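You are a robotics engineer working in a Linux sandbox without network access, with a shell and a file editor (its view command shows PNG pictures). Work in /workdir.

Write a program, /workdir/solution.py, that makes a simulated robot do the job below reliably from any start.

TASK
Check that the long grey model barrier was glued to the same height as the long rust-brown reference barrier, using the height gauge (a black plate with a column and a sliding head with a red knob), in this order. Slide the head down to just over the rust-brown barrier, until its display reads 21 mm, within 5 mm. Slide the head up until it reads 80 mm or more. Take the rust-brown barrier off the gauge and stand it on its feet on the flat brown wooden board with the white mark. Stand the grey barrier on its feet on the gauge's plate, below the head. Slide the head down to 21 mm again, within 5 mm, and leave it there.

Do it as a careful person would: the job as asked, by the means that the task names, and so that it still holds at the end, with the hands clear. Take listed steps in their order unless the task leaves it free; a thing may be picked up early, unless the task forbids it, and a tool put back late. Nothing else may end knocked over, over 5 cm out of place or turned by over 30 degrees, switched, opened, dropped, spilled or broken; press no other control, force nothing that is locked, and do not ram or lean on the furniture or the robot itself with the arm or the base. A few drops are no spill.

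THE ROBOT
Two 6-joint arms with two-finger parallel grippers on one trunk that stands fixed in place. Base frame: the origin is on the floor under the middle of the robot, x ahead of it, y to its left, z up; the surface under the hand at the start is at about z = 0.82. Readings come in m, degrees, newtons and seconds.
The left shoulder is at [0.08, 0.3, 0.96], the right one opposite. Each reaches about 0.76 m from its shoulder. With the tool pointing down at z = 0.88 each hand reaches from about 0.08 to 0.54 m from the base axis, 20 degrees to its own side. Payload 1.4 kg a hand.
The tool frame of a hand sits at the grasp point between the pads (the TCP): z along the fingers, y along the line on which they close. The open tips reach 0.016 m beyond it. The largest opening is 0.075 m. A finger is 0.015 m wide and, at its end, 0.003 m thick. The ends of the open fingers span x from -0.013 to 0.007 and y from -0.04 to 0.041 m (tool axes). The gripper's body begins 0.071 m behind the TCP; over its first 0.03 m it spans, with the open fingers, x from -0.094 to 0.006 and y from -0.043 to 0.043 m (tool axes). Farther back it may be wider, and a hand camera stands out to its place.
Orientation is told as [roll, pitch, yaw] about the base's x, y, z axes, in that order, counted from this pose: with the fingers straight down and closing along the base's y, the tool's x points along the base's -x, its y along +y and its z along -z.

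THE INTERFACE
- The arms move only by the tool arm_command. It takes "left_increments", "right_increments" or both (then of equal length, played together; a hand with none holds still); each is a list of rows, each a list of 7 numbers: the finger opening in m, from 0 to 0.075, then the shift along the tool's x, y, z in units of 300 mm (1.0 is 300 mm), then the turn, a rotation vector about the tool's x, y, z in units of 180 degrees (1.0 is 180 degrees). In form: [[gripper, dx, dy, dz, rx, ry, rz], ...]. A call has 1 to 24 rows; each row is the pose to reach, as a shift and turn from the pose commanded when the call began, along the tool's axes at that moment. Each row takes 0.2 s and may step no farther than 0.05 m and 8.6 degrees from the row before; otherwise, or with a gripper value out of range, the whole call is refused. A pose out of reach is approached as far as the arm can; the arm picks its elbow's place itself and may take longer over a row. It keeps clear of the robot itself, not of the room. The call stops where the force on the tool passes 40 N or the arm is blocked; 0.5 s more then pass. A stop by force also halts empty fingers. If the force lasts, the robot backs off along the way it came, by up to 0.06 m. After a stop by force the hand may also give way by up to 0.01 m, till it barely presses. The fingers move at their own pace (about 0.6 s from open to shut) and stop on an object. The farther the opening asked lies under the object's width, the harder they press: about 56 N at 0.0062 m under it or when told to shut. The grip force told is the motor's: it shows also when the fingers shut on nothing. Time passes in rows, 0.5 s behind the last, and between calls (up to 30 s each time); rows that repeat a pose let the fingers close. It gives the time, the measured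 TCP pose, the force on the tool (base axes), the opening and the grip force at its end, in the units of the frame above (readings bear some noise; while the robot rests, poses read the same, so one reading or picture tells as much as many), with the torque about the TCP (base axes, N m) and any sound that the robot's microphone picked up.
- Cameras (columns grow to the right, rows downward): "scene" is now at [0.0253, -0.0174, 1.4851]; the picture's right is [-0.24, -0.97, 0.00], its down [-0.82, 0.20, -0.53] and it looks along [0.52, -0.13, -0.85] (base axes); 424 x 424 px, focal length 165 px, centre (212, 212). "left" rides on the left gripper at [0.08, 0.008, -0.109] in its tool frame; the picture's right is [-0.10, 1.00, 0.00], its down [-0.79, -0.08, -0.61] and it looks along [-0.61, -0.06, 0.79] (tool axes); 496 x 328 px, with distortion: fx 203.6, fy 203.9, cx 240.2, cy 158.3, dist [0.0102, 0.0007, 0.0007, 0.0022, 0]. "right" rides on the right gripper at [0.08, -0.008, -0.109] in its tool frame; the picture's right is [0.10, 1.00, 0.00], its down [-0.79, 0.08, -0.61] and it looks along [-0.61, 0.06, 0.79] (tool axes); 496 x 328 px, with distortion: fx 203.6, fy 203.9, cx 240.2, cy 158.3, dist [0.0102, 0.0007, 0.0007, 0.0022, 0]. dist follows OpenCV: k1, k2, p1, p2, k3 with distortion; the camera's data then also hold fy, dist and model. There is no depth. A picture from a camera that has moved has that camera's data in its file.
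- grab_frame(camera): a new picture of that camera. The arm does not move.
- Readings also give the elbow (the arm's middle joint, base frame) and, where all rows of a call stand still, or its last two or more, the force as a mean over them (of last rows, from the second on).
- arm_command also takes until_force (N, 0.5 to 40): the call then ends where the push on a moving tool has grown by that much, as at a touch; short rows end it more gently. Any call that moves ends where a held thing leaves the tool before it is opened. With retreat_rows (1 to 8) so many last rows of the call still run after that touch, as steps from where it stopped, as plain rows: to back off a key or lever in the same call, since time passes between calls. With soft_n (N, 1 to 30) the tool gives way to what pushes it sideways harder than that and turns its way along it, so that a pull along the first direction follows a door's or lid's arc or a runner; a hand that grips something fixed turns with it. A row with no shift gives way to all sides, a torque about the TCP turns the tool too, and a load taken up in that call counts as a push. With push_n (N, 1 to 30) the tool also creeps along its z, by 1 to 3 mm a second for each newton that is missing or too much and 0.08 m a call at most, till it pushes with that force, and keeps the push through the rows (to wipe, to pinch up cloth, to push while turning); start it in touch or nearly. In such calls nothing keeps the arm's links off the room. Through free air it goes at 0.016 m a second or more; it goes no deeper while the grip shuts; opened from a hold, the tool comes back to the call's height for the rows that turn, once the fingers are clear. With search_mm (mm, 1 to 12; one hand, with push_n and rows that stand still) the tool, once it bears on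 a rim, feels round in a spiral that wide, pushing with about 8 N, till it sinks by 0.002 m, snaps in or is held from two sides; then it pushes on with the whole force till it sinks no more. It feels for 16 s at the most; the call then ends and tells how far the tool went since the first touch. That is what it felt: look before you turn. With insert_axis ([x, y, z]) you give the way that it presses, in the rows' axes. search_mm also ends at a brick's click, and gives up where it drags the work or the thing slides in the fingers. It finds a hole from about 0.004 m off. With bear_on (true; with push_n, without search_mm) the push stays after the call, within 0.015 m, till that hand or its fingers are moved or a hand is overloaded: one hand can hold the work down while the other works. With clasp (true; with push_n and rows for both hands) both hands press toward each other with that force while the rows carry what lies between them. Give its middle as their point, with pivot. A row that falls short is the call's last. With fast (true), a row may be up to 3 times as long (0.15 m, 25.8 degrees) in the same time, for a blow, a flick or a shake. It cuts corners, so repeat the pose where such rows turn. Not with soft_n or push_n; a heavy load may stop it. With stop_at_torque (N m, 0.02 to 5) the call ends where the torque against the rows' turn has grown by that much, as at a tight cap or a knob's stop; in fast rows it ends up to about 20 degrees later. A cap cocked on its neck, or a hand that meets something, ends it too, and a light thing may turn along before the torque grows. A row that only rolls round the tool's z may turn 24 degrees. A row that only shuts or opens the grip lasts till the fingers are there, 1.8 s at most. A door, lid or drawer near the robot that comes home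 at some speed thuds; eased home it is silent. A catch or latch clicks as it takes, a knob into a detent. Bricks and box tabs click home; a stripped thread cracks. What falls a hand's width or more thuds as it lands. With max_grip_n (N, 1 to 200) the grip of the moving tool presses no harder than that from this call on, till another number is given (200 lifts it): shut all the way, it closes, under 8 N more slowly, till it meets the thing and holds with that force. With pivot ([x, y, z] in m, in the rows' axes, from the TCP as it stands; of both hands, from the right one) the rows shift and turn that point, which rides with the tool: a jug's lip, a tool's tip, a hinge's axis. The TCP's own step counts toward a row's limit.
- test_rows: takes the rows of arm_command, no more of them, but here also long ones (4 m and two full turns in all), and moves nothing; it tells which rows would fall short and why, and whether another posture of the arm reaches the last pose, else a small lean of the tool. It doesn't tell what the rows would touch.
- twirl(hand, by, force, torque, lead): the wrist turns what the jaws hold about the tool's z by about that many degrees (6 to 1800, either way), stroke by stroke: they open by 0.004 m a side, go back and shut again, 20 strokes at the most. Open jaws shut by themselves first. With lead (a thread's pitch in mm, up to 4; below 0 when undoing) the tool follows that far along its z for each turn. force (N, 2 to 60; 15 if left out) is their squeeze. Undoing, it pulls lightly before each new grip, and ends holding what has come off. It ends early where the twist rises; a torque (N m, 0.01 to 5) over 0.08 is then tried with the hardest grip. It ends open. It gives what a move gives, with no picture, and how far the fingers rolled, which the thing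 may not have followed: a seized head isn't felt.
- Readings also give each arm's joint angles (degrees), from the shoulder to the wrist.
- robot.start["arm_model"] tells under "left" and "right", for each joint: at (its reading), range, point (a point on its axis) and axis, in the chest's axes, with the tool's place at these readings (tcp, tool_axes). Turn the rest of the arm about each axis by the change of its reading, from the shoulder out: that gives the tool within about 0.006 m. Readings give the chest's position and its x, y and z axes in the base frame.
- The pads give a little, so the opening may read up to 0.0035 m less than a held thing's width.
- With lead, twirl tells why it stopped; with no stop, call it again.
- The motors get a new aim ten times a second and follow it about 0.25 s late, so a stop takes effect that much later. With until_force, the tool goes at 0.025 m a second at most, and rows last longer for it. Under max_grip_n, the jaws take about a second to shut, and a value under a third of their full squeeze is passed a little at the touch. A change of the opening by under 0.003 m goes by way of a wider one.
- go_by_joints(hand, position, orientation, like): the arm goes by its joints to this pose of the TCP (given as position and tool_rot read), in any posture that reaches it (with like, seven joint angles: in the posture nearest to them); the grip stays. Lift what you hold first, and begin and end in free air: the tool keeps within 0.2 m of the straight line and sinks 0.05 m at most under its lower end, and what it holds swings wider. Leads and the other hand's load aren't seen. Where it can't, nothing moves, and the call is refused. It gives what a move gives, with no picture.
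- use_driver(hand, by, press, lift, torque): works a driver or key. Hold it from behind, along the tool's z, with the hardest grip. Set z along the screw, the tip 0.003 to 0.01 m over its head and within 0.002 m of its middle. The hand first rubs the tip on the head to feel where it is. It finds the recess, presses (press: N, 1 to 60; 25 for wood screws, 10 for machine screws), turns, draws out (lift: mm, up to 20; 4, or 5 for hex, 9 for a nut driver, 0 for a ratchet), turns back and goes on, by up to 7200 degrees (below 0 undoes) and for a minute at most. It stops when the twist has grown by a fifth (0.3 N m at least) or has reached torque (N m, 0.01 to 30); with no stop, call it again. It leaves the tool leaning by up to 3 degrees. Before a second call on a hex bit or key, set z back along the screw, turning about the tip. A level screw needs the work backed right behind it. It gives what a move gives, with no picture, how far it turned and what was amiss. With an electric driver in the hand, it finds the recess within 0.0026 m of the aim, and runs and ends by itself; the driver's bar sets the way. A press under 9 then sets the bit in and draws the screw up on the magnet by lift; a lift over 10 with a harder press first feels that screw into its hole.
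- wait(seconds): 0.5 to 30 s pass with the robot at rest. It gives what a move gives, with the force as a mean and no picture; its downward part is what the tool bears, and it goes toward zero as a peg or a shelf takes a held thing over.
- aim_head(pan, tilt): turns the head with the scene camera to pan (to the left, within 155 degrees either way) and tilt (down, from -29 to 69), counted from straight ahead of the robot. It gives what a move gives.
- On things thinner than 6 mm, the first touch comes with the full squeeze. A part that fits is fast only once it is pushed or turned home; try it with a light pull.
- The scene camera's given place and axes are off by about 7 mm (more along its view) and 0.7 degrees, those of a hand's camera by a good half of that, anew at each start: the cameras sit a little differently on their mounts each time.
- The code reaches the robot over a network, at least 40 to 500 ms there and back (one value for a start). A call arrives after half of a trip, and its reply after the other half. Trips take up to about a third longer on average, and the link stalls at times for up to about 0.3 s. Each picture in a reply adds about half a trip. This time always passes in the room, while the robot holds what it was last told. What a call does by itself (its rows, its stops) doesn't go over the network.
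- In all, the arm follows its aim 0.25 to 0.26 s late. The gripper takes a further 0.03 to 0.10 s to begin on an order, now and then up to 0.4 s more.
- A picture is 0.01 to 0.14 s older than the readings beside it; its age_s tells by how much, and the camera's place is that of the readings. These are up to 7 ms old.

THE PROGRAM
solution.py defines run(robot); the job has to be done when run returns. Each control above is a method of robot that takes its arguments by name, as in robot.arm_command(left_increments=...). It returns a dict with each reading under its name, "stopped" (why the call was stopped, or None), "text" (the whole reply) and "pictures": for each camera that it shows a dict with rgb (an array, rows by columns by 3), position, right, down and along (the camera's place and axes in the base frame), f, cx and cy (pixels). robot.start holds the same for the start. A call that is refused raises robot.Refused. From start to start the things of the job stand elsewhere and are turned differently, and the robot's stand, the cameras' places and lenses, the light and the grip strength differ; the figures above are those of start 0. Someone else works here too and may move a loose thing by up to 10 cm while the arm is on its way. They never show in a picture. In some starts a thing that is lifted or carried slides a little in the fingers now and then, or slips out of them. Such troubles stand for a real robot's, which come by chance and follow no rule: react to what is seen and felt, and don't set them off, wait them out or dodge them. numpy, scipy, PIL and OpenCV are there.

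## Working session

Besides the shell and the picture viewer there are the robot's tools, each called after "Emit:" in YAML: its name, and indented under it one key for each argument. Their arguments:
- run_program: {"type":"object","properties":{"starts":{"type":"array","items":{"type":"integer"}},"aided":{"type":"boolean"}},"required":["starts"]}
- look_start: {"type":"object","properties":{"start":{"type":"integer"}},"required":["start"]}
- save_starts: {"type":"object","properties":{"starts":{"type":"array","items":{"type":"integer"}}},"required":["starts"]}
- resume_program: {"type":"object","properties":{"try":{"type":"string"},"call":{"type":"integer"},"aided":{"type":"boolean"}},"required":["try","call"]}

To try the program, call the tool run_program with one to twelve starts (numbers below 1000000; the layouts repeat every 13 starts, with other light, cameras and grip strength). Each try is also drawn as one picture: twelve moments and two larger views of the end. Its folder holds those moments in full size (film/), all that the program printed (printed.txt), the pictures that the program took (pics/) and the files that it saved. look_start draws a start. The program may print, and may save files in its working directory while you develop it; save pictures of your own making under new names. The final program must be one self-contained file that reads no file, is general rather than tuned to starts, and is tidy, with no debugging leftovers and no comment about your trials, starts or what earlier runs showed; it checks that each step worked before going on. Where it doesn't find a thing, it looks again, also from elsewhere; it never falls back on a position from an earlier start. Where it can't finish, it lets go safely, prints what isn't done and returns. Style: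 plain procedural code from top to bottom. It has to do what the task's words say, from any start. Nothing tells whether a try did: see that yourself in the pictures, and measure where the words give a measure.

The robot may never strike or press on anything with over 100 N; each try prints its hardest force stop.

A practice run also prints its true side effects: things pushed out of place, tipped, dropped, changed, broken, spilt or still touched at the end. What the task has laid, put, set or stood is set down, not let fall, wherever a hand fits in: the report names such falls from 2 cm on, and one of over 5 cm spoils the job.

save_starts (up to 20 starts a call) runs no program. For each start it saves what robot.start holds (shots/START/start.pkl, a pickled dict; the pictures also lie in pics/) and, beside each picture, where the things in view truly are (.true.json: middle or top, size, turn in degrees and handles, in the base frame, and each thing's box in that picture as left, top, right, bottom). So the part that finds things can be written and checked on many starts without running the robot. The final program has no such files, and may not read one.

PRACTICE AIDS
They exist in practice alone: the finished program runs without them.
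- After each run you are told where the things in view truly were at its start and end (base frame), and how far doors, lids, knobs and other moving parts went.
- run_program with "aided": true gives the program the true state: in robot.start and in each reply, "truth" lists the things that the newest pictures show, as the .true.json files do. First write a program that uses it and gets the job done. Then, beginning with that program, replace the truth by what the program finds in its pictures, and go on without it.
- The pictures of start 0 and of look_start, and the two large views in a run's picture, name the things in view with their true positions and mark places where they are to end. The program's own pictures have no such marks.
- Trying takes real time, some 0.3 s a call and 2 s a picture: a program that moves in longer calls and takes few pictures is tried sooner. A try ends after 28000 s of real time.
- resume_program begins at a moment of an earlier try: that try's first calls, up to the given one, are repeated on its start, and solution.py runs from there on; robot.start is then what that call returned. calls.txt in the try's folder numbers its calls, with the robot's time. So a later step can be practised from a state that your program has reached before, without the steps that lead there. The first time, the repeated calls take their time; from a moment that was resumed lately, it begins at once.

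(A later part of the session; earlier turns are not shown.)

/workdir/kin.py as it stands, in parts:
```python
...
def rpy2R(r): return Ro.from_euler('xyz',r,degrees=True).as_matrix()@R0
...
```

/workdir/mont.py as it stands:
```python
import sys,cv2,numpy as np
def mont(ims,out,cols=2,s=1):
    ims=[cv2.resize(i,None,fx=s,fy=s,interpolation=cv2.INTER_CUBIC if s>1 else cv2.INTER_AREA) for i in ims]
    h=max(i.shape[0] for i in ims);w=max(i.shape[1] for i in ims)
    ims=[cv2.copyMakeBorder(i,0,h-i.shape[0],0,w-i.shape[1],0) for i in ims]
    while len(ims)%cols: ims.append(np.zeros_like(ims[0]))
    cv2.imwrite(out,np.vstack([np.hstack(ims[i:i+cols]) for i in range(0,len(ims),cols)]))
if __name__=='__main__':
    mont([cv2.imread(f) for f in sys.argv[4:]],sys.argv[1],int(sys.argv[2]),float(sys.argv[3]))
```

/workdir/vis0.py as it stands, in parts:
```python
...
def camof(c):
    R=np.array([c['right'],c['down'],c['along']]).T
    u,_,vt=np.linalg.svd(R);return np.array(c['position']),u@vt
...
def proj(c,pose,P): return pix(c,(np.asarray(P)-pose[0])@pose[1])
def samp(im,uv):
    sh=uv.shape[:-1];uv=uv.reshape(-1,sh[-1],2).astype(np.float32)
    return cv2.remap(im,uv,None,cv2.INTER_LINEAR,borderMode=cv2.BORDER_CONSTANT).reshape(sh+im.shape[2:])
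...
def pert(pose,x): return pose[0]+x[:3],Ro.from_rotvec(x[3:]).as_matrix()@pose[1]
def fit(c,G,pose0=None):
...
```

```bash
cd /workdir; cat > cal0.py <<'E'
from vis0 import *
import sys
np.set_printoptions(precision=1,suppress=True,linewidth=190)
def chain(st,h,q):
    m=st['arm_model'][h];R=np.eye(3);t=np.zeros(3);P=[];A=[]
    for i in (0,1,3,4,5,6):
        a=np.array(m['axis'][i]);p=np.array(m['point'][i]);P.append(R@p+t+st['chest position']);A.append(R@a)
        r=Ro.from_rotvec(a*np.radians(q[i]-m['at'][i])).as_matrix();t=t+R@(p-r@p);R=R@r
    return np.array(P),np.array(A),R@np.array(m['tcp'])+t+st['chest position'],R@np.array(m['tool_axes']).T
def feats(st,h,o,c):
    P,A,tcp,R=chain(st,h,o[h+'_joint angles']);e=np.array(c['position'])
    tw=lambda a,p:np.r_[np.cross(a,e-p),a]*np.radians(1)
    J=[tw(A[i],P[i]) for i in range(6)]
    ms=[(1,(P[1]+P[2])/2,1.4),(2,(P[2]+P[3])/2,1.),(3,(P[3]+P[4])/2,.45),(4,P[5],.4),(5,tcp+R@[-.035,0,-.1],.7)]
    tau=np.array([sum(m*np.cross(p-P[i],[0,0,-9.8])@A[i] for k,p,m in ms if k>=i) for i in range(6)])
    f={'off':(J,2.),'cam':([np.r_[R[:,i]*.001,0,0,0] for i in range(3)],3.),'camr':([np.r_[0,0,0,R[:,i]*np.radians(1)] for i in range(3)],.3),
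       'sag':([J[i]*tau[i]/s for i,s in zip((1,2,3,4),(8,5,1,.4))],.7),'play':([J[i]*np.tanh(tau[i]/.1) for i in (3,4)],.5),
       'base':([np.r_[np.eye(3)[i]*.001,0,0,0] for i in range(3)],3.),'baser':([tw(np.eye(3)[i],P[0]) for i in range(2)],.5),
       'gain':([J[i]*np.radians(o[h+'_joint angles'][k]-st['arm_model'][h]['at'][k]) for i,k in enumerate((0,1,3,4,5,6))],1.),
       'toolr':([tw(R[:,i],tcp) for i in range(3)],2.)}
    return f,(tcp-o[h+'_position'])*1000
for d,h,bad in [('runs/006_start3','right',()),('runs/006_start3','left',(0,18,23,24)),('runs/006_start12','right',()),('runs/006_start12','left',(0,15,18,19,20))]:
    st,T,l=pickle.load(open(d+'/log.pkl','rb'));res=pickle.load(open(d+'/fit.pkl','rb'))
    I=[i for i in range(len(l)) if l[i][1]==h and i not in bad]
    FF=[feats(st,h,l[i][2],l[i][3]) for i in I];print(d,h,len(I),'fk err',np.abs([f[1] for f in FF]).max(0))
    for keys in (['off','cam','camr'],['off','cam','camr','sag'],['off','cam','camr','play'],['off','cam','camr','base','baser'],['off','cam','camr','gain'],['off','cam','camr','toolr'],['off','cam','camr','sag','play','base'],['off','cam','camr','sag','play','gain','base','baser']):
        As=[np.array(sum([f[k][0] for k in keys],[])).T for f,_ in FF];sd=np.concatenate([[FF[0][0][k][1]]*len(FF[0][0][k][0]) for k in keys])
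        Hs=[res[i][2] for i in I];xs=[res[i][1] for i in I]
        th=np.linalg.solve(sum(A.T@H@A for A,H in zip(As,Hs))+np.diag(sd**-2.),sum(A.T@H@x for A,H,x in zip(As,Hs,xs)))
        chi=[(x-A@th)@H@(x-A@th) for A,H,x in zip(As,Hs,xs)]
        print(' ',keys[3:],round(sum(chi)),th)
E
python3 cal0.py
```

```text
runs/006_start3 right 14 fk err [0.5 0.6 0.7]
  [] 3539 [ 0.6  0.3 -0.4  1.1  2.8 -1.2  6.  -0.3 -4.  -0.3 -0.1 -0.7]
  ['sag'] 2643 [ 0.6 -0.5  0.3  1.   2.6 -1.   5.8  0.7  2.   0.1 -0.3 -0.7  0.1 -0.8  1.6  0.9]
  ['play'] 3524 [ 0.6  0.3 -0.4  0.1  2.8 -1.2  6.  -0.2 -4.2 -0.3 -0.1 -0.7  1.  -0. ]
  ['base', 'baser'] 2507 [ 0.6  0.2 -0.1  1.8  2.7 -1.2  5.4 -1.1 -7.8 -0.4 -0.2 -0.6  5.6  3.7 -6.2  0.  -0.6]
  ['gain'] 2602 [ 0.6  0.6 -2.2  3.   2.3 -1.4  6.9 -0.5 -0.7 -0.3 -0.3 -0.6 -0.6  0.5  0.4 -0.9 -1.2 -0. ]
  ['toolr'] 3538 [ 0.6  0.3 -0.4  1.1  2.8 -0.7  6.4 -0.6 -3.8 -0.2 -0.2 -0.7 -0.   0.2 -0.5]
  ['sag', 'play', 'base'] 2322 [ 0.7 -2.   2.3  2.2  2.6 -1.2  5.5  0.  -3.8 -0.2 -0.2 -0.6  0.6 -1.8  1.1  0.7 -0.6 -0.   6.6  2.6 -5.9]
  ['sag', 'play', 'gain', 'base', 'baser'] 1964 [ 0.9  1.5 -0.   2.4  2.5 -1.   4.7  0.1 -5.1 -0.1  0.1 -0.6  2.1 -1.8  2.2  1.  -1.1  0.1 -0.8 -0.8  1.6  1.9 -0.  -0.1 -1.8  1.  -1.2  0.8 -2.5]
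runs/006_start3 left 8 fk err [0.3 0.3 0.8]
  [] 1958 [-0.4  1.3 -3.3  7.2  1.7  3.3  8.  -0.9 -1.8  0.7  0.4 -0.2]
  ['sag'] 1420 [-0.5 -0.6 -1.   5.5  1.7  3.   6.7 -1.  -3.8  0.9  0.8 -0.3  1.1 -0.8  0.3 -0.8]
  ['play'] 1836 [-0.4  1.9 -3.6  6.5  1.7  3.4  7.1 -1.3 -5.5  0.7  0.5 -0.3  0.4 -0.3]
  ['base', 'baser'] 997 [ 0.3  3.5 -2.2  5.1  1.7  3.7  9.5 -3.4  0.7  0.1  0.4  0.1  2.7  9.7 19.2 -1.3 -0.2]
  ['gain'] 930 [-0.6  0.6 -2.6  6.4  1.5  3.3  6.7 -0.5 -1.7  1.1  1.  -0.3 -0.   1.1 -0.  -0.8  0.7 -0.6]
  ['toolr'] 1960 [-0.4  1.3 -3.3  7.2  1.7  2.1  8.6 -2.4 -1.4  0.3  0.1 -0.1  0.4  0.3 -1.3]
  ['sag', 'play', 'base'] 930 [ 0.7 -1.9 -0.1  4.3  1.7  4.3  7.9 -1.  -1.5  0.8  0.5 -0.1  1.5  0.3  0.3 -0.5  0.3  0.2 10.1  9.3  7.7]
  ['sag', 'play', 'gain', 'base', 'baser'] 421 [ 0.3 -2.6  0.2  4.1  2.3  4.   7.5 -2.8  4.7  0.4  0.7 -0.1 -0.   1.2  0.4 -0.5  0.3  0.3  1.4  0.9 -1.6 -1.7  0.6 -0.3 14.9  8.8  3.7 -1.2  0.8]
runs/006_start12 right 11 fk err [0.3 0.5 0.6]
  [] 2069 [ 0.4  0.2 -0.4  1.1  2.7  1.5  3.5 -5.8  2.9 -0.7 -0.5  0.1]
  ['sag'] 1847 [ 0.4 -0.6  0.6  1.1  2.6  1.6  3.8 -4.9  6.9 -0.4 -0.6  0.1  0.2 -1.   1.1  0.7]
  ['play'] 2002 [ 0.4 -0.1 -0.3  1.1  2.7  1.6  3.7 -5.6  4.4 -0.6 -0.5  0.1  0.1  0.2]
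  ['base', 'baser'] 1661 [  0.7   0.3  -0.5   1.5   2.6   2.1   1.4  -7.1   1.7  -0.9  -0.3   0.1   1.6  -1.3 -11.7  -0.2  -1.6]
  ['gain'] 1627 [-0.1 -0.9  0.   1.2  2.9  1.7  3.6 -4.8  8.9 -0.3 -0.5  0.   1.  -0.1 -0.5 -1.1 -0.2  0. ]
  ['toolr'] 2073 [ 0.4  0.2 -0.4  1.1  2.7  0.1  2.6 -4.1  2.2 -0.3 -0.   0.  -0.4 -0.5  1.5]
  ['sag', 'play', 'base'] 1580 [ 0.4  0.7 -1.   0.5  2.7  1.6  4.  -4.7 12.3 -0.3 -0.6  0.  -0.3 -0.5  1.7  0.6  0.   0.1 -6.4 -4.2  4.1]
  ['sag', 'play', 'gain', 'base', 'baser'] 1268 [ 0.5  0.6  2.  -0.4  2.8  2.3  1.3 -6.   6.3 -0.7 -0.2  0.   0.2 -2.   2.9  0.2 -0.   0.1  0.4  0.4  0.5  1.4  0.2 -0.2 -1.1 -2.2 -4.9  0.2 -1.8]
runs/006_start12 left 10 fk err [0.6 0.6 0.4]
  [] 3191 [-0.8  1.  -2.2  3.9  1.4  2.5  2.6  1.9  2.4  0.3  0.5  0.1]
  ['sag'] 1767 [-0.8  0.4 -3.5  3.3  1.3  2.4  1.6  0.2  7.3  0.1  0.3 -0.2 -0.1  1.7  1.   0.3]
  ['play'] 2982 [-0.8  1.2 -1.9  2.5  1.4  2.3  2.2  1.7  0.6  0.5  0.6 -0.1  1.  -0.3]
  ['base', 'baser'] 1168 [  0.2   0.6  -0.8   4.6   1.3   3.6  -0.    1.5  -5.1   0.2   0.3  -0.   13.6   1.3 -16.8   0.1  -1.9]
  ['gain'] 1924 [-0.8  1.2 -2.8  4.4  1.3  1.9  3.   0.6  4.9  0.3  0.2 -0.3 -0.1 -0.3 -0.2 -1.2 -0.1  0.3]
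  ['toolr'] 3183 [-0.8  1.  -2.2  3.9  1.4  1.3  3.  -0.4  2.6 -0.5  0.3  0.1  0.8  0.2 -1.2]
  ['sag', 'play', 'base'] 1208 [ 0.3 -0.9 -1.5  3.5  1.3  3.3  2.3 -0.5  6.8 -0.2 -0.   0.   0.2  1.   1.2  0.5 -0.4  0.1  8.9  6.7 -1.5]
  ['sag', 'play', 'gain', 'base', 'baser'] 909 [ 0.2 -0.  -2.3  3.7  1.2  3.6  0.5 -0.6  3.8 -0.3  0.4  0.1  1.2  0.8  1.   1.3 -0.  -0.  -0.  -0.3  0.6  0.2  0.8  0.1  6.5  4.8 -7.1 -0.2 -1.8]
```

```bash
cd /workdir; sed -n '1,/return f,/p' cal0.py > cal1.py; cat >> cal1.py <<'E'
from scipy.optimize import minimize
DS=[]
for d,h,bad in [('runs/006_start3','right',()),('runs/006_start3','left',(0,18,23,24)),('runs/006_start12','right',()),('runs/006_start12','left',(0,15,18,19,20))]:
    st,T,l=pickle.load(open(d+'/log.pkl','rb'));res=pickle.load(open(d+'/fit.pkl','rb'))
    I=[i for i in range(len(l)) if l[i][1]==h and i not in bad]
    DS.append(([feats(st,h,l[i][2],l[i][3])[0] for i in I],[res[i][1] for i in I],[res[i][2] for i in I]))
keys=['off','cam','camr','sag','play','gain','base','baser']
from scipy.linalg import block_diag
def nll(lp,show=False):
    s=np.exp(lp);tot=0
    for F,xs,Hs in DS:
        K=0
        for k,sk in zip(keys,s):
            A=np.vstack([np.array(f[k][0]).T for f in F]);K=K+A@A.T*sk**2
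        Js=[np.array(f['off'][0]).T*s[8:14] for f in F]
        K=K+block_diag(*[J@J.T+np.linalg.inv(H+np.eye(6)*100)*s[14]**2 for J,H in zip(Js,Hs)])
        y=np.concatenate(xs);al=np.linalg.solve(K,y);tot+=y@al+np.linalg.slogdet(K)[1]
        if show:
            print(np.array([s[8:14]*(J.T@a) for J,a in zip(Js,al.reshape(-1,6))]).T)
    return tot
r=minimize(nll,np.log([2,3,.3,.7,.5,1,3,.5]+[.3]*6+[1]),method='L-BFGS-B',options=dict(eps=1e-4))
np.set_printoptions(precision=2);print(keys,np.exp(r.x));nll(r.x,True)
E
python3 cal1.py
```

```text
['off', 'cam', 'camr', 'sag', 'play', 'gain', 'base', 'baser'] [2.32 4.19 0.27 0.   0.   0.   9.78 0.85 0.19 0.21 0.   0.23 0.   0.12 0.87]
[[ 0.08  0.01 -0.08  0.02  0.04  0.06 -0.14 -0.16  0.01  0.53 -0.14  0.18 -0.15 -0.27]
 [ 0.01  0.09 -0.03 -0.15 -0.05 -0.06  0.08  0.14  0.27 -0.35 -0.27  0.12  0.12  0.07]
 [ 0.    0.   -0.    0.   -0.    0.   -0.   -0.   -0.    0.    0.   -0.   -0.    0.  ]
 [ 0.05  0.18 -0.01  0.04 -0.14  0.07 -0.05 -0.11 -0.16  0.38  0.3  -0.25 -0.25 -0.04]
 [-0.    0.    0.   -0.   -0.   -0.    0.    0.    0.   -0.   -0.    0.    0.    0.  ]
 [ 0.12 -0.05 -0.03 -0.    0.04  0.03 -0.07 -0.09 -0.02  0.05 -0.01  0.13  0.01 -0.11]]
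[[ 0.23  0.09 -0.14  0.05  0.12  0.01 -0.3  -0.05]
 [-0.03  0.16 -0.31  0.56 -0.47 -0.01 -0.13  0.22]
 [-0.    0.    0.    0.   -0.   -0.   -0.   -0.  ]
 [-0.06  0.31  0.15  0.07  0.13 -0.14  0.02 -0.42]
 [-0.    0.    0.   -0.   -0.    0.    0.    0.  ]
 [-0.    0.01 -0.16  0.22  0.13 -0.13 -0.07  0.02]]
[[ 0.32 -0.07  0.03  0.04  0.02 -0.13  0.37 -0.17 -0.   -0.18 -0.22]
 [ 0.07  0.18 -0.13 -0.25 -0.11  0.1  -0.16 -0.1   0.05  0.17  0.19]
 [ 0.    0.   -0.    0.   -0.   -0.    0.    0.   -0.   -0.   -0.  ]
 [ 0.06  0.06  0.11  0.18 -0.29  0.02  0.26  0.16 -0.11 -0.27 -0.18]
 [-0.    0.    0.    0.   -0.    0.   -0.    0.   -0.    0.    0.  ]
 [ 0.13 -0.06 -0.14 -0.04  0.09 -0.07 -0.    0.01  0.07 -0.04  0.07]]
[[ 0.25  0.03  0.01 -0.   -0.12  0.14 -0.17  0.19 -0.14 -0.18]
 [-0.04  0.09 -0.09 -0.06 -0.26 -0.    0.06 -0.02  0.05  0.28]
 [ 0.    0.    0.   -0.    0.   -0.   -0.   -0.   -0.   -0.  ]
 [ 0.13  0.29  0.22 -0.22  0.17  0.01 -0.13  0.01 -0.07 -0.36]
 [-0.    0.    0.   -0.   -0.   -0.    0.   -0.    0.    0.  ]
 [ 0.01 -0.02 -0.13  0.1   0.03  0.03  0.01 -0.01 -0.04  0.03]]
```

```bash
cd /workdir; sed -n '1,/return f,/p' cal0.py > cal2.py; cat >> cal2.py <<'E'
from scipy.optimize import minimize
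from scipy.linalg import block_diag
DS=[]
keys=['off','cam','camr','sag','play','gain','base','baser']
for d,h,bad in [('runs/006_start3','right',()),('runs/006_start3','left',(0,18,23,24)),('runs/006_start12','right',()),('runs/006_start12','left',(0,15,18,19,20))]:
    st,T,l=pickle.load(open(d+'/log.pkl','rb'));res=pickle.load(open(d+'/fit.pkl','rb'));G=np.array(T['height gauge']['centre']);G[2]=.82
    I=[i for i in range(len(l)) if l[i][1]==h and i not in bad];rows=[];Bs=[];ys=[]
    for i in I:
        c=l[i][3];f=feats(st,h,l[i][2],c)[0];pose,x,H,(P,m,n)=res[i];p0=camof(c)
        fn=lambda x,c=c,P=P:((proj(c,pert(p0,x),P)-m)*n).sum(1)
        r=fn(x);J=np.array([(fn(x+e*1e-5)-r)/1e-5 for e in np.eye(6)]).T
        top=(P[:,2]>.8449)*1.;bot=(P[:,2]<.8201)*1.
        ex=[fn(x,dict(c,f=c['f']*1.01,fy=c['fy']*1.01))-r,n[:,0],n[:,1],fn(x,dict(c,dist=c['dist']+[.01,0,0,0,0]))-r,np.ones(len(r)),fn(x,P=P+np.sign(P-G)*[.001,.001,0])-r,fn(x,P=P+top[:,None]*[0,0,.001])-r]
        rows.append(np.hstack([J@np.array(f[k][0]).T for k in keys]+[np.array(ex).T]));Bs.append(J@np.array(f['off'][0]).T);ys.append(J@x-r)
    A=np.hstack([np.vstack(rows),block_diag(*Bs)]);y=np.concatenate(ys)
    gi=np.concatenate([[j]*len(f[k][0]) for j,k in enumerate(keys)]+[[8,9,9,10,11,12,12]]+[list(range(13,19))]*len(I))
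    DS.append((A.T@A/.25,A.T@y/.25,gi))
def nll(lp,show=False):
    s=np.exp(lp);tot=0
    for H,b,gi in DS:
        sd=s[gi];M=H*np.outer(sd,sd)+np.eye(len(sd));th=np.linalg.solve(M,b*sd);tot+=-th@(b*sd)+np.linalg.slogdet(M)[1]
        if show:
            th=th*sd;print([th[gi==j] for j in (0,1,2,3,4,6,7)],'\n f,cx,cy,k1,bias,size,top',th[(gi>=8)&(gi<13)])
    return tot
r=minimize(nll,np.log([2,3,.3,.7,.5,1,3,.5]+[1,1,1,.3,.5]+[.3]*6),method='L-BFGS-B',options=dict(eps=1e-4))
np.set_printoptions(precision=2);print(keys,np.exp(r.x));nll(r.x,True)
E
python3 cal2.py | sed 's/array//g'
```

```text
['off', 'cam', 'camr', 'sag', 'play', 'gain', 'base', 'baser'] [ 2.38  4.07  0.21  0.    0.02  0.   10.54  0.36  0.01  0.75  0.    0.25  0.91  0.18  0.21  0.    0.18  0.    0.11]
[([ 0.97, -0.54,  0.37,  1.96,  3.14, -1.24]), ([ 3.38,  1.81, -9.28]), ([ 0.03,  0.03, -0.02]), ([0., 0., 0., 0.]), ([0., 0.]), ([ 8.68,  4.38, -7.91]), ([ 0.12, -0.22])] 
 f,cx,cy,k1,bias,size,top [-0.   -0.32 -0.34  0.   -0.09 -0.26 -1.04]
[([ 1.44, -1.27,  1.25,  5.76,  0.99,  4.8 ]), ([ 6.09, -3.01,  0.06]), ([-0.02,  0.23, -0.02]), ([0., 0., 0., 0.]), ([0., 0.]), ([22.47, 13.57,  0.07]), ([-0.51,  0.16])] 
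 f,cx,cy,k1,bias,size,top [-0.   -1.01  0.3  -0.    0.09 -0.56 -1.45]
[([ 1.01, -0.1 ,  0.28,  1.25,  3.24,  2.69]), ([ 0.38, -4.72,  1.54]), ([-0.21, -0.03,  0.05]), ([0., 0., 0., 0.]), ([0., 0.]), ([ 5.4 ,  0.6 , -4.31]), ([ 0.01, -0.46])] 
 f,cx,cy,k1,bias,size,top [-0.   -0.23 -1.15 -0.   -0.42 -0.25 -0.86]
[([ 0.29, -0.85,  0.21,  4.08,  1.68,  3.53]), ([-0.11, -1.7 , -3.26]), ([-0.31,  0.25, -0.02]), ([ 0.,  0.,  0., -0.]), ([0., 0.]), ([ 15.7 ,  -0.04, -10.27]), ([-0.1 , -0.29])] 
 f,cx,cy,k1,bias,size,top [ 0.   -0.69  0.06 -0.   -0.04 -0.3  -1.24]
```

```bash
cd /workdir; python3 -c "
import pickle,cv2,numpy as np
from mont import mont
from vis0 import *
def z(im,x0,y0,x1,y1,s,g=.5): return cv2.resize(((im[y0:y1,x0:x1,::-1]/255.)**g*255).astype(np.uint8),None,fx=s,fy=s,interpolation=cv2.INTER_CUBIC)
st,T,l=pickle.load(open('runs/006_start12/log.pkl','rb'))
a=z(l[0][3]['rgb'],190,110,300,230,6,.4)[::-1,::-1]
c=st['pictures']['right'];b=z(c['rgb'],160,110,320,230,6)
R=rpy2R(st['right_tool_rot']);p=np.array(st['right_position'])
print(R.T@(c['position']-p))
for y in (-.0375,.0375):
  for x,zz,col in ((0,0,(0,0,255)),(.007,.016,(0,255,0)),(-.013,.016,(255,0,0)),(.007,.006,(0,255,255)),(-.007,.006,(255,255,0)),(.006,-.05,(255,255,255))):
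    u=proj(c,camof(c),p+R@[x,y,zz]);cv2.circle(b,(int((u[0]-160)*6),int((u[1]-110)*6)),3,col,-1)
mont([a,b],'v/a.png',2,1)
for h in ('right','left'):
  out=[]
  for s in range(13):
    st=pickle.load(open(f'shots/{s}/start.pkl','rb'));c=st['pictures'][h];r=c['rgb'][...,0].astype(float)
    t=[]
    for x0,x1 in((165,215),(270,320)):
      w=r[110:160,x0:x1];m=w<.5*np.percentile(w,70);n,lab=cv2.connectedComponents(m.astype(np.uint8));k=np.bincount(lab[-1][lab[-1]>0]).argmax();ys,xs=np.nonzero(lab==k);t+=[xs[ys<=ys.min()+1].mean()+x0,ys.min()+110]
    out.append(t)
  out=np.array(out);print(h,np.median(out,0),out.mean(0),out.std(0),np.round(out[:,2]-out[:,0]))
"
```

```text
[ 0.08041868 -0.0075541  -0.10946649]
right [185.5 129.  292.5 137. ] [185.86776557 129.76923077 296.904884   135.53846154] [ 3.21581964  4.15384615 10.09531223  8.91511581] [105. 106. 130. 105. 111. 105. 113. 108. 106. 106. 106. 132. 111.]
left [185.22222222 140.         296.         130.        ] [185.52747253 139.38461538 295.04835165 129.84615385] [3.13716264 1.94297399 2.91733055 1.9551177 ] [112. 111. 107. 104. 109. 115. 112. 107. 110. 113. 109. 104. 109.]
```

View /workdir/v/a.png

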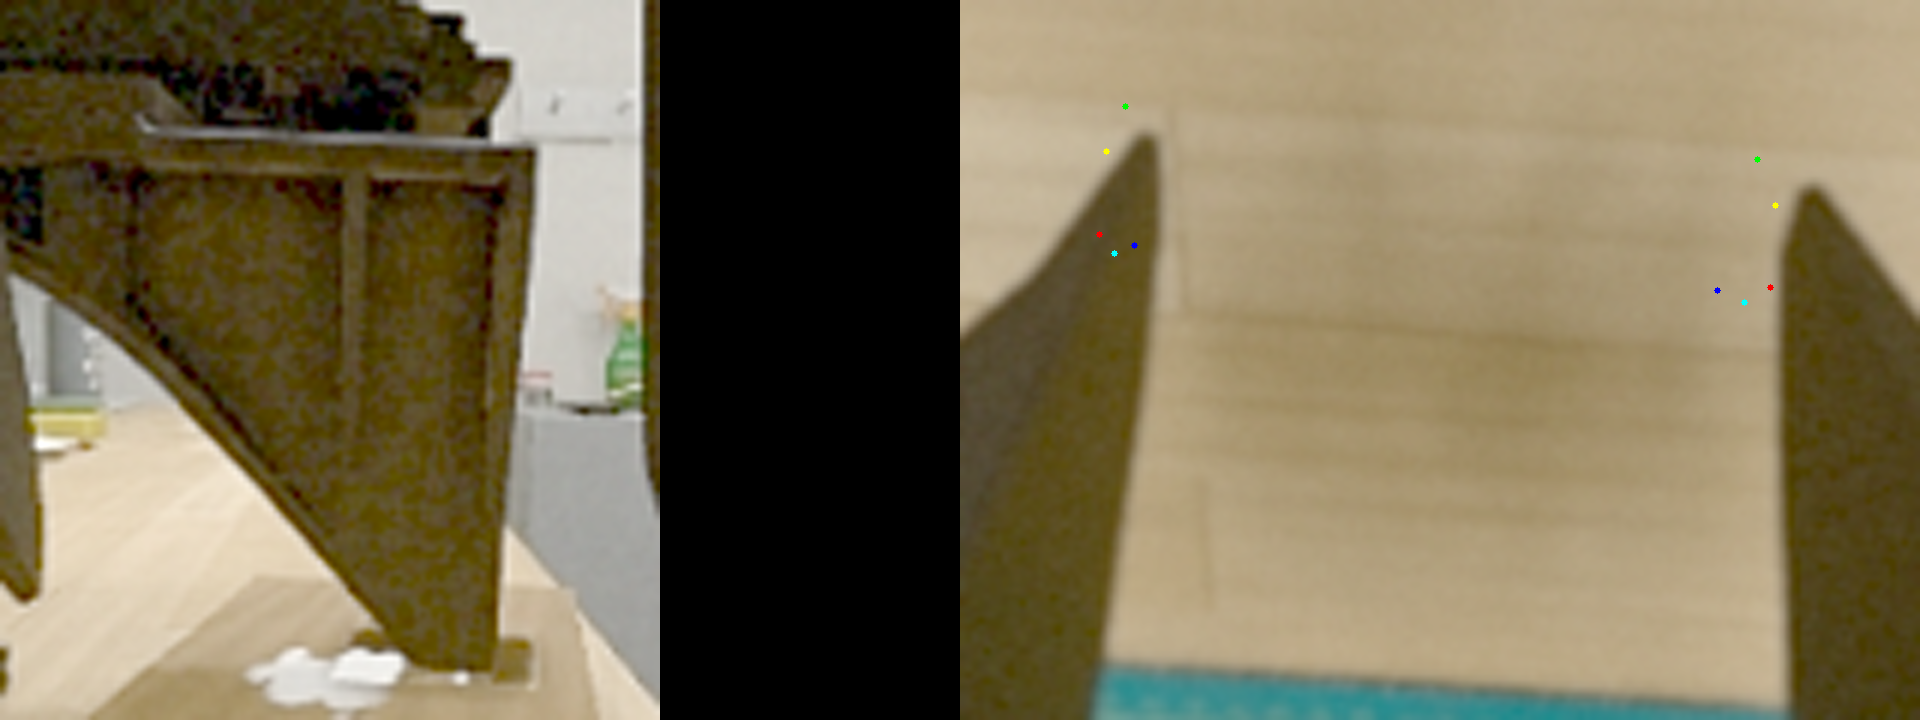

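```bash
cd /workdir; cat > ov.py <<'E'
from vis0 import *
from mont import mont
st,T,l=pickle.load(open('runs/006_start3/log.pkl','rb'));res=pickle.load(open('runs/006_start3/fit.pkl','rb'));G=np.array([.58,-.02,.82])
def boxl(lo,hi):
    V=np.array(list(itertools.product(*zip(lo,hi))));return [(V[i],V[j]) for i in range(8) for j in range(i) if bin(i^j).count('1')==1]
def circ(c,r,a,b):
    t=np.linspace(0,2*np.pi,25);P=np.array(c)+r*(np.outer(np.cos(t),np.eye(3)[a])+np.outer(np.sin(t),np.eye(3)[b]));return list(zip(P[:-1],P[1:]))
H=G+[0,0,.025+.0588]
L=[(a+H,b+H) for a,b in boxl((.019,-.0235,.028),(.034,.0235,.061))+boxl((.0188,-.018,.037),(.0188,.018,.055))+circ((.03,-.036,.044),.009,0,2)+circ((.03,-.054,.044),.009,0,2)+circ((-.018,0,0),.018,0,1)+boxl((-.022,-.004,.024),(.02,.004,.03))]
L+=[(a+G,b+G) for a,b in boxl((.032,-.009,.025),(.04,.009,.188))+boxl((.024,-.017,.025),(.048,.017,.031))]
B=boxl((-.009,-.105,.0085),(-.006,.105,.0187))
for s in(-.07,.07):B+=boxl((-.01,s-.01,0),(.01,s+.01,.003))+boxl((-.006,s-.003,.003),(.006,s+.003,.0187))
for p,yaw in(((.562,0,.845),0),((.495,.025,.82),-1)):
    R=Ro.from_euler('z',yaw,degrees=True).as_matrix();L+=[(R@a+p,R@b+p) for a,b in B]
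def view(i,at,w,s):
    c=l[i][3];pose=res[i][0];u0=(proj(c,pose,at)-w/2).astype(int)
    im=cv2.warpAffine(((c['rgb'][...,::-1]/255.)**.7*255).astype(np.uint8),np.array([[s,0,-u0[0]*s],[0,s,-u0[1]*s]],float),(int(w*s),int(w*s)),flags=cv2.INTER_CUBIC)
    for a,b in L:
        u=((proj(c,pose,[a,b])-u0)*s).round().astype(int);cv2.line(im,tuple(u[0]),tuple(u[1]),(0,255,0),1)
    return im[::-1,::-1].copy()
mont([view(2,H+[0.02,-.01,.02],110,5),view(3,H+[0.01,-.01,.0],110,5),view(5,H+[0.01,-.01,.0],110,5),view(1,(.495,-.05,.83),69,8),view(5,(.53,-.05,.84),69,8),view(3,(.495,-.05,.83),69,8)],'v/a.png',3,1)
E
python3 ov.py
```

```text
(no output)
```

View /workdir/v/a.png

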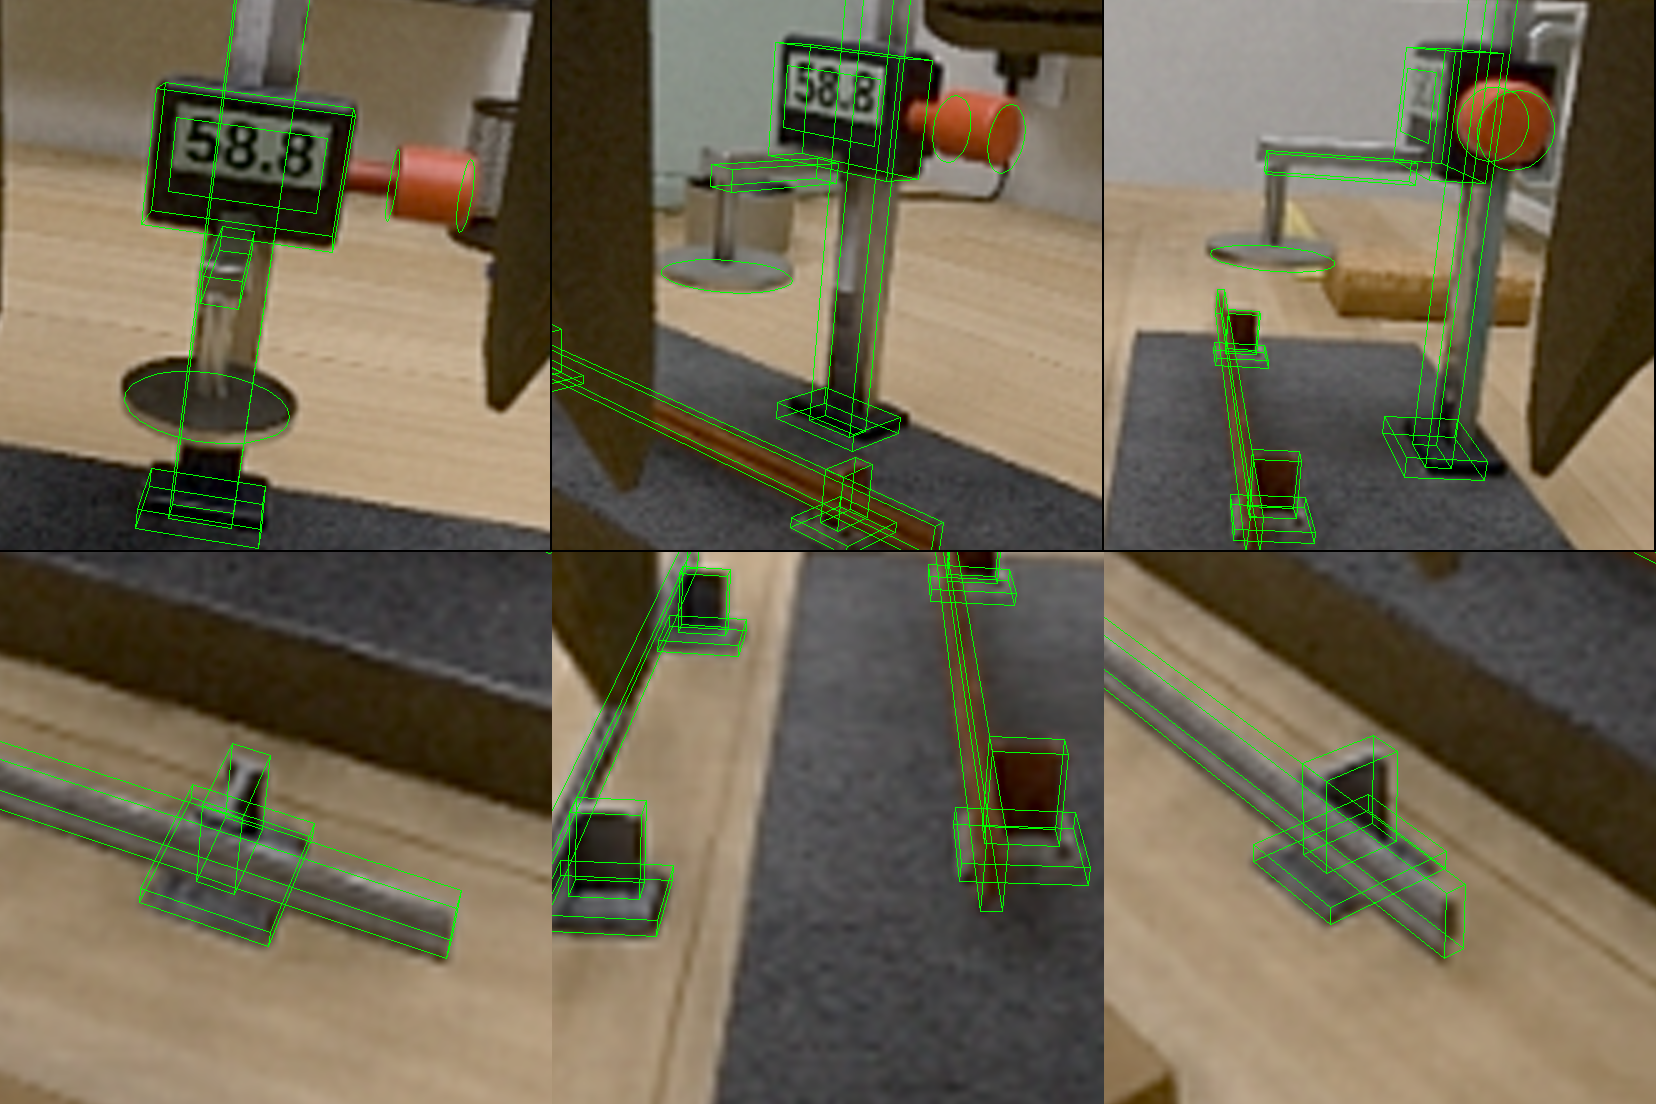

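```bash
cd /workdir; cat > col.py <<'E'
from vis0 import *
import json
from mont import mont
np.set_printoptions(precision=2,suppress=True,linewidth=190)
def lc(v): v=np.asarray(v,float)+4;return np.stack([np.log(v[...,0]/v[...,1]),np.log(v[...,1]/v[...,2]),np.log(v[...,1])],-1)
for s in range(13):
    st=pickle.load(open(f'shots/{s}/start.pkl','rb'));c=st['pictures']['scene'];T={t['name']:t for t in json.load(open(f'shots/{s}/pics/000_scene.true.json'))['things']}
    G=np.array(T['height gauge']['centre']);G[2]=.82;B=np.array(T['diorama base board']['centre'])
    g=lambda P:lc(np.median(samp(c['rgb'].astype(np.float32),proj(c,camof(c),np.array(P))),0))
    w=g([G+[x,y,0] for x in(-.1,-.05,0,.05) for y in(-.18,-.16,.18,.2)])
    print(s,w,'plate',g([G+[x,y,.025] for x in(.02,.03) for y in(-.08,-.06,.06,.08)])-w,'board',g([B+[x,y,.005] for x in(-.01,0,.01) for y in(-.08,-.06,.07,.08)])-w)
ims=[]
for d,I in(('runs/006_start3',(3,6,8,21)),('runs/006_start12',(3,17))):
  st,T,l=pickle.load(open(d+'/log.pkl','rb'))
  for i in I:
    im=l[i][3]['rgb'];f=lc(cv2.GaussianBlur(im,(0,0),.7))
    m=(f[...,0]+f[...,1]>.3)&(im[...,1]>np.percentile(im[...,1],65));w=np.median(f[m],0);print(w);f=f-w
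    cm=lambda v,a,b:cv2.applyColorMap((np.clip((v-a)/(b-a),0,1)*255).astype(np.uint8),cv2.COLORMAP_TURBO)
    ims+=[im[...,::-1],cm(f[...,0]-.3*f[...,1],-.1,.2),cm(f[...,0]+f[...,1],-.8,.6)]
mont(ims,'v/a.png',3,.85)
E
python3 col.py
```

```text
0 [0.22 0.31 5.19] plate [ 0.11 -0.29 -1.18] board [ 0.05  0.03 -0.22]
1 [0.24 0.36 5.09] plate [-0.21 -0.31 -0.85] board [ 0.04  0.07 -0.24]
2 [0.22 0.32 5.09] plate [-0.2  -0.31 -0.83] board [ 0.05  0.07 -0.25]
3 [0.26 0.34 5.04] plate [-0.2  -0.3  -0.91] board [ 0.05  0.08 -0.22]
4 [0.2  0.32 5.08] plate [-0.22 -0.35 -0.88] board [ 0.05  0.06 -0.24]
5 [0.2  0.36 4.99] plate [-0.24 -0.37 -0.85] board [ 0.04  0.02 -0.2 ]
6 [0.15 0.36 5.01] plate [-0.22 -0.34 -0.83] board [ 0.04  0.06 -0.23]
7 [0.21 0.34 5.04] plate [-0.22 -0.36 -1.03] board [ 0.04  0.04 -0.21]
8 [0.19 0.32 5.05] plate [-0.2  -0.36 -0.87] board [ 0.04  0.03 -0.19]
9 [0.2  0.38 5.06] plate [-0.13 -0.22 -0.95] board [ 0.04  0.05 -0.2 ]
10 [0.25 0.38 4.9 ] plate [-0.15 -0.29 -1.01] board [ 0.08  0.12 -0.29]
11 [0.16 0.36 5.07] plate [-0.21 -0.33 -0.84] board [ 0.05  0.06 -0.25]
12 [0.2  0.35 5.1 ] plate [-0.21 -0.31 -0.97] board [ 0.05  0.09 -0.28]
[0.18 0.28 4.9 ]
[0.19 0.28 4.85]
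[0.19 0.29 5.02]
[0.18 0.33 4.96]
[0.18 0.36 4.96]
[0.2  0.39 4.88]
```

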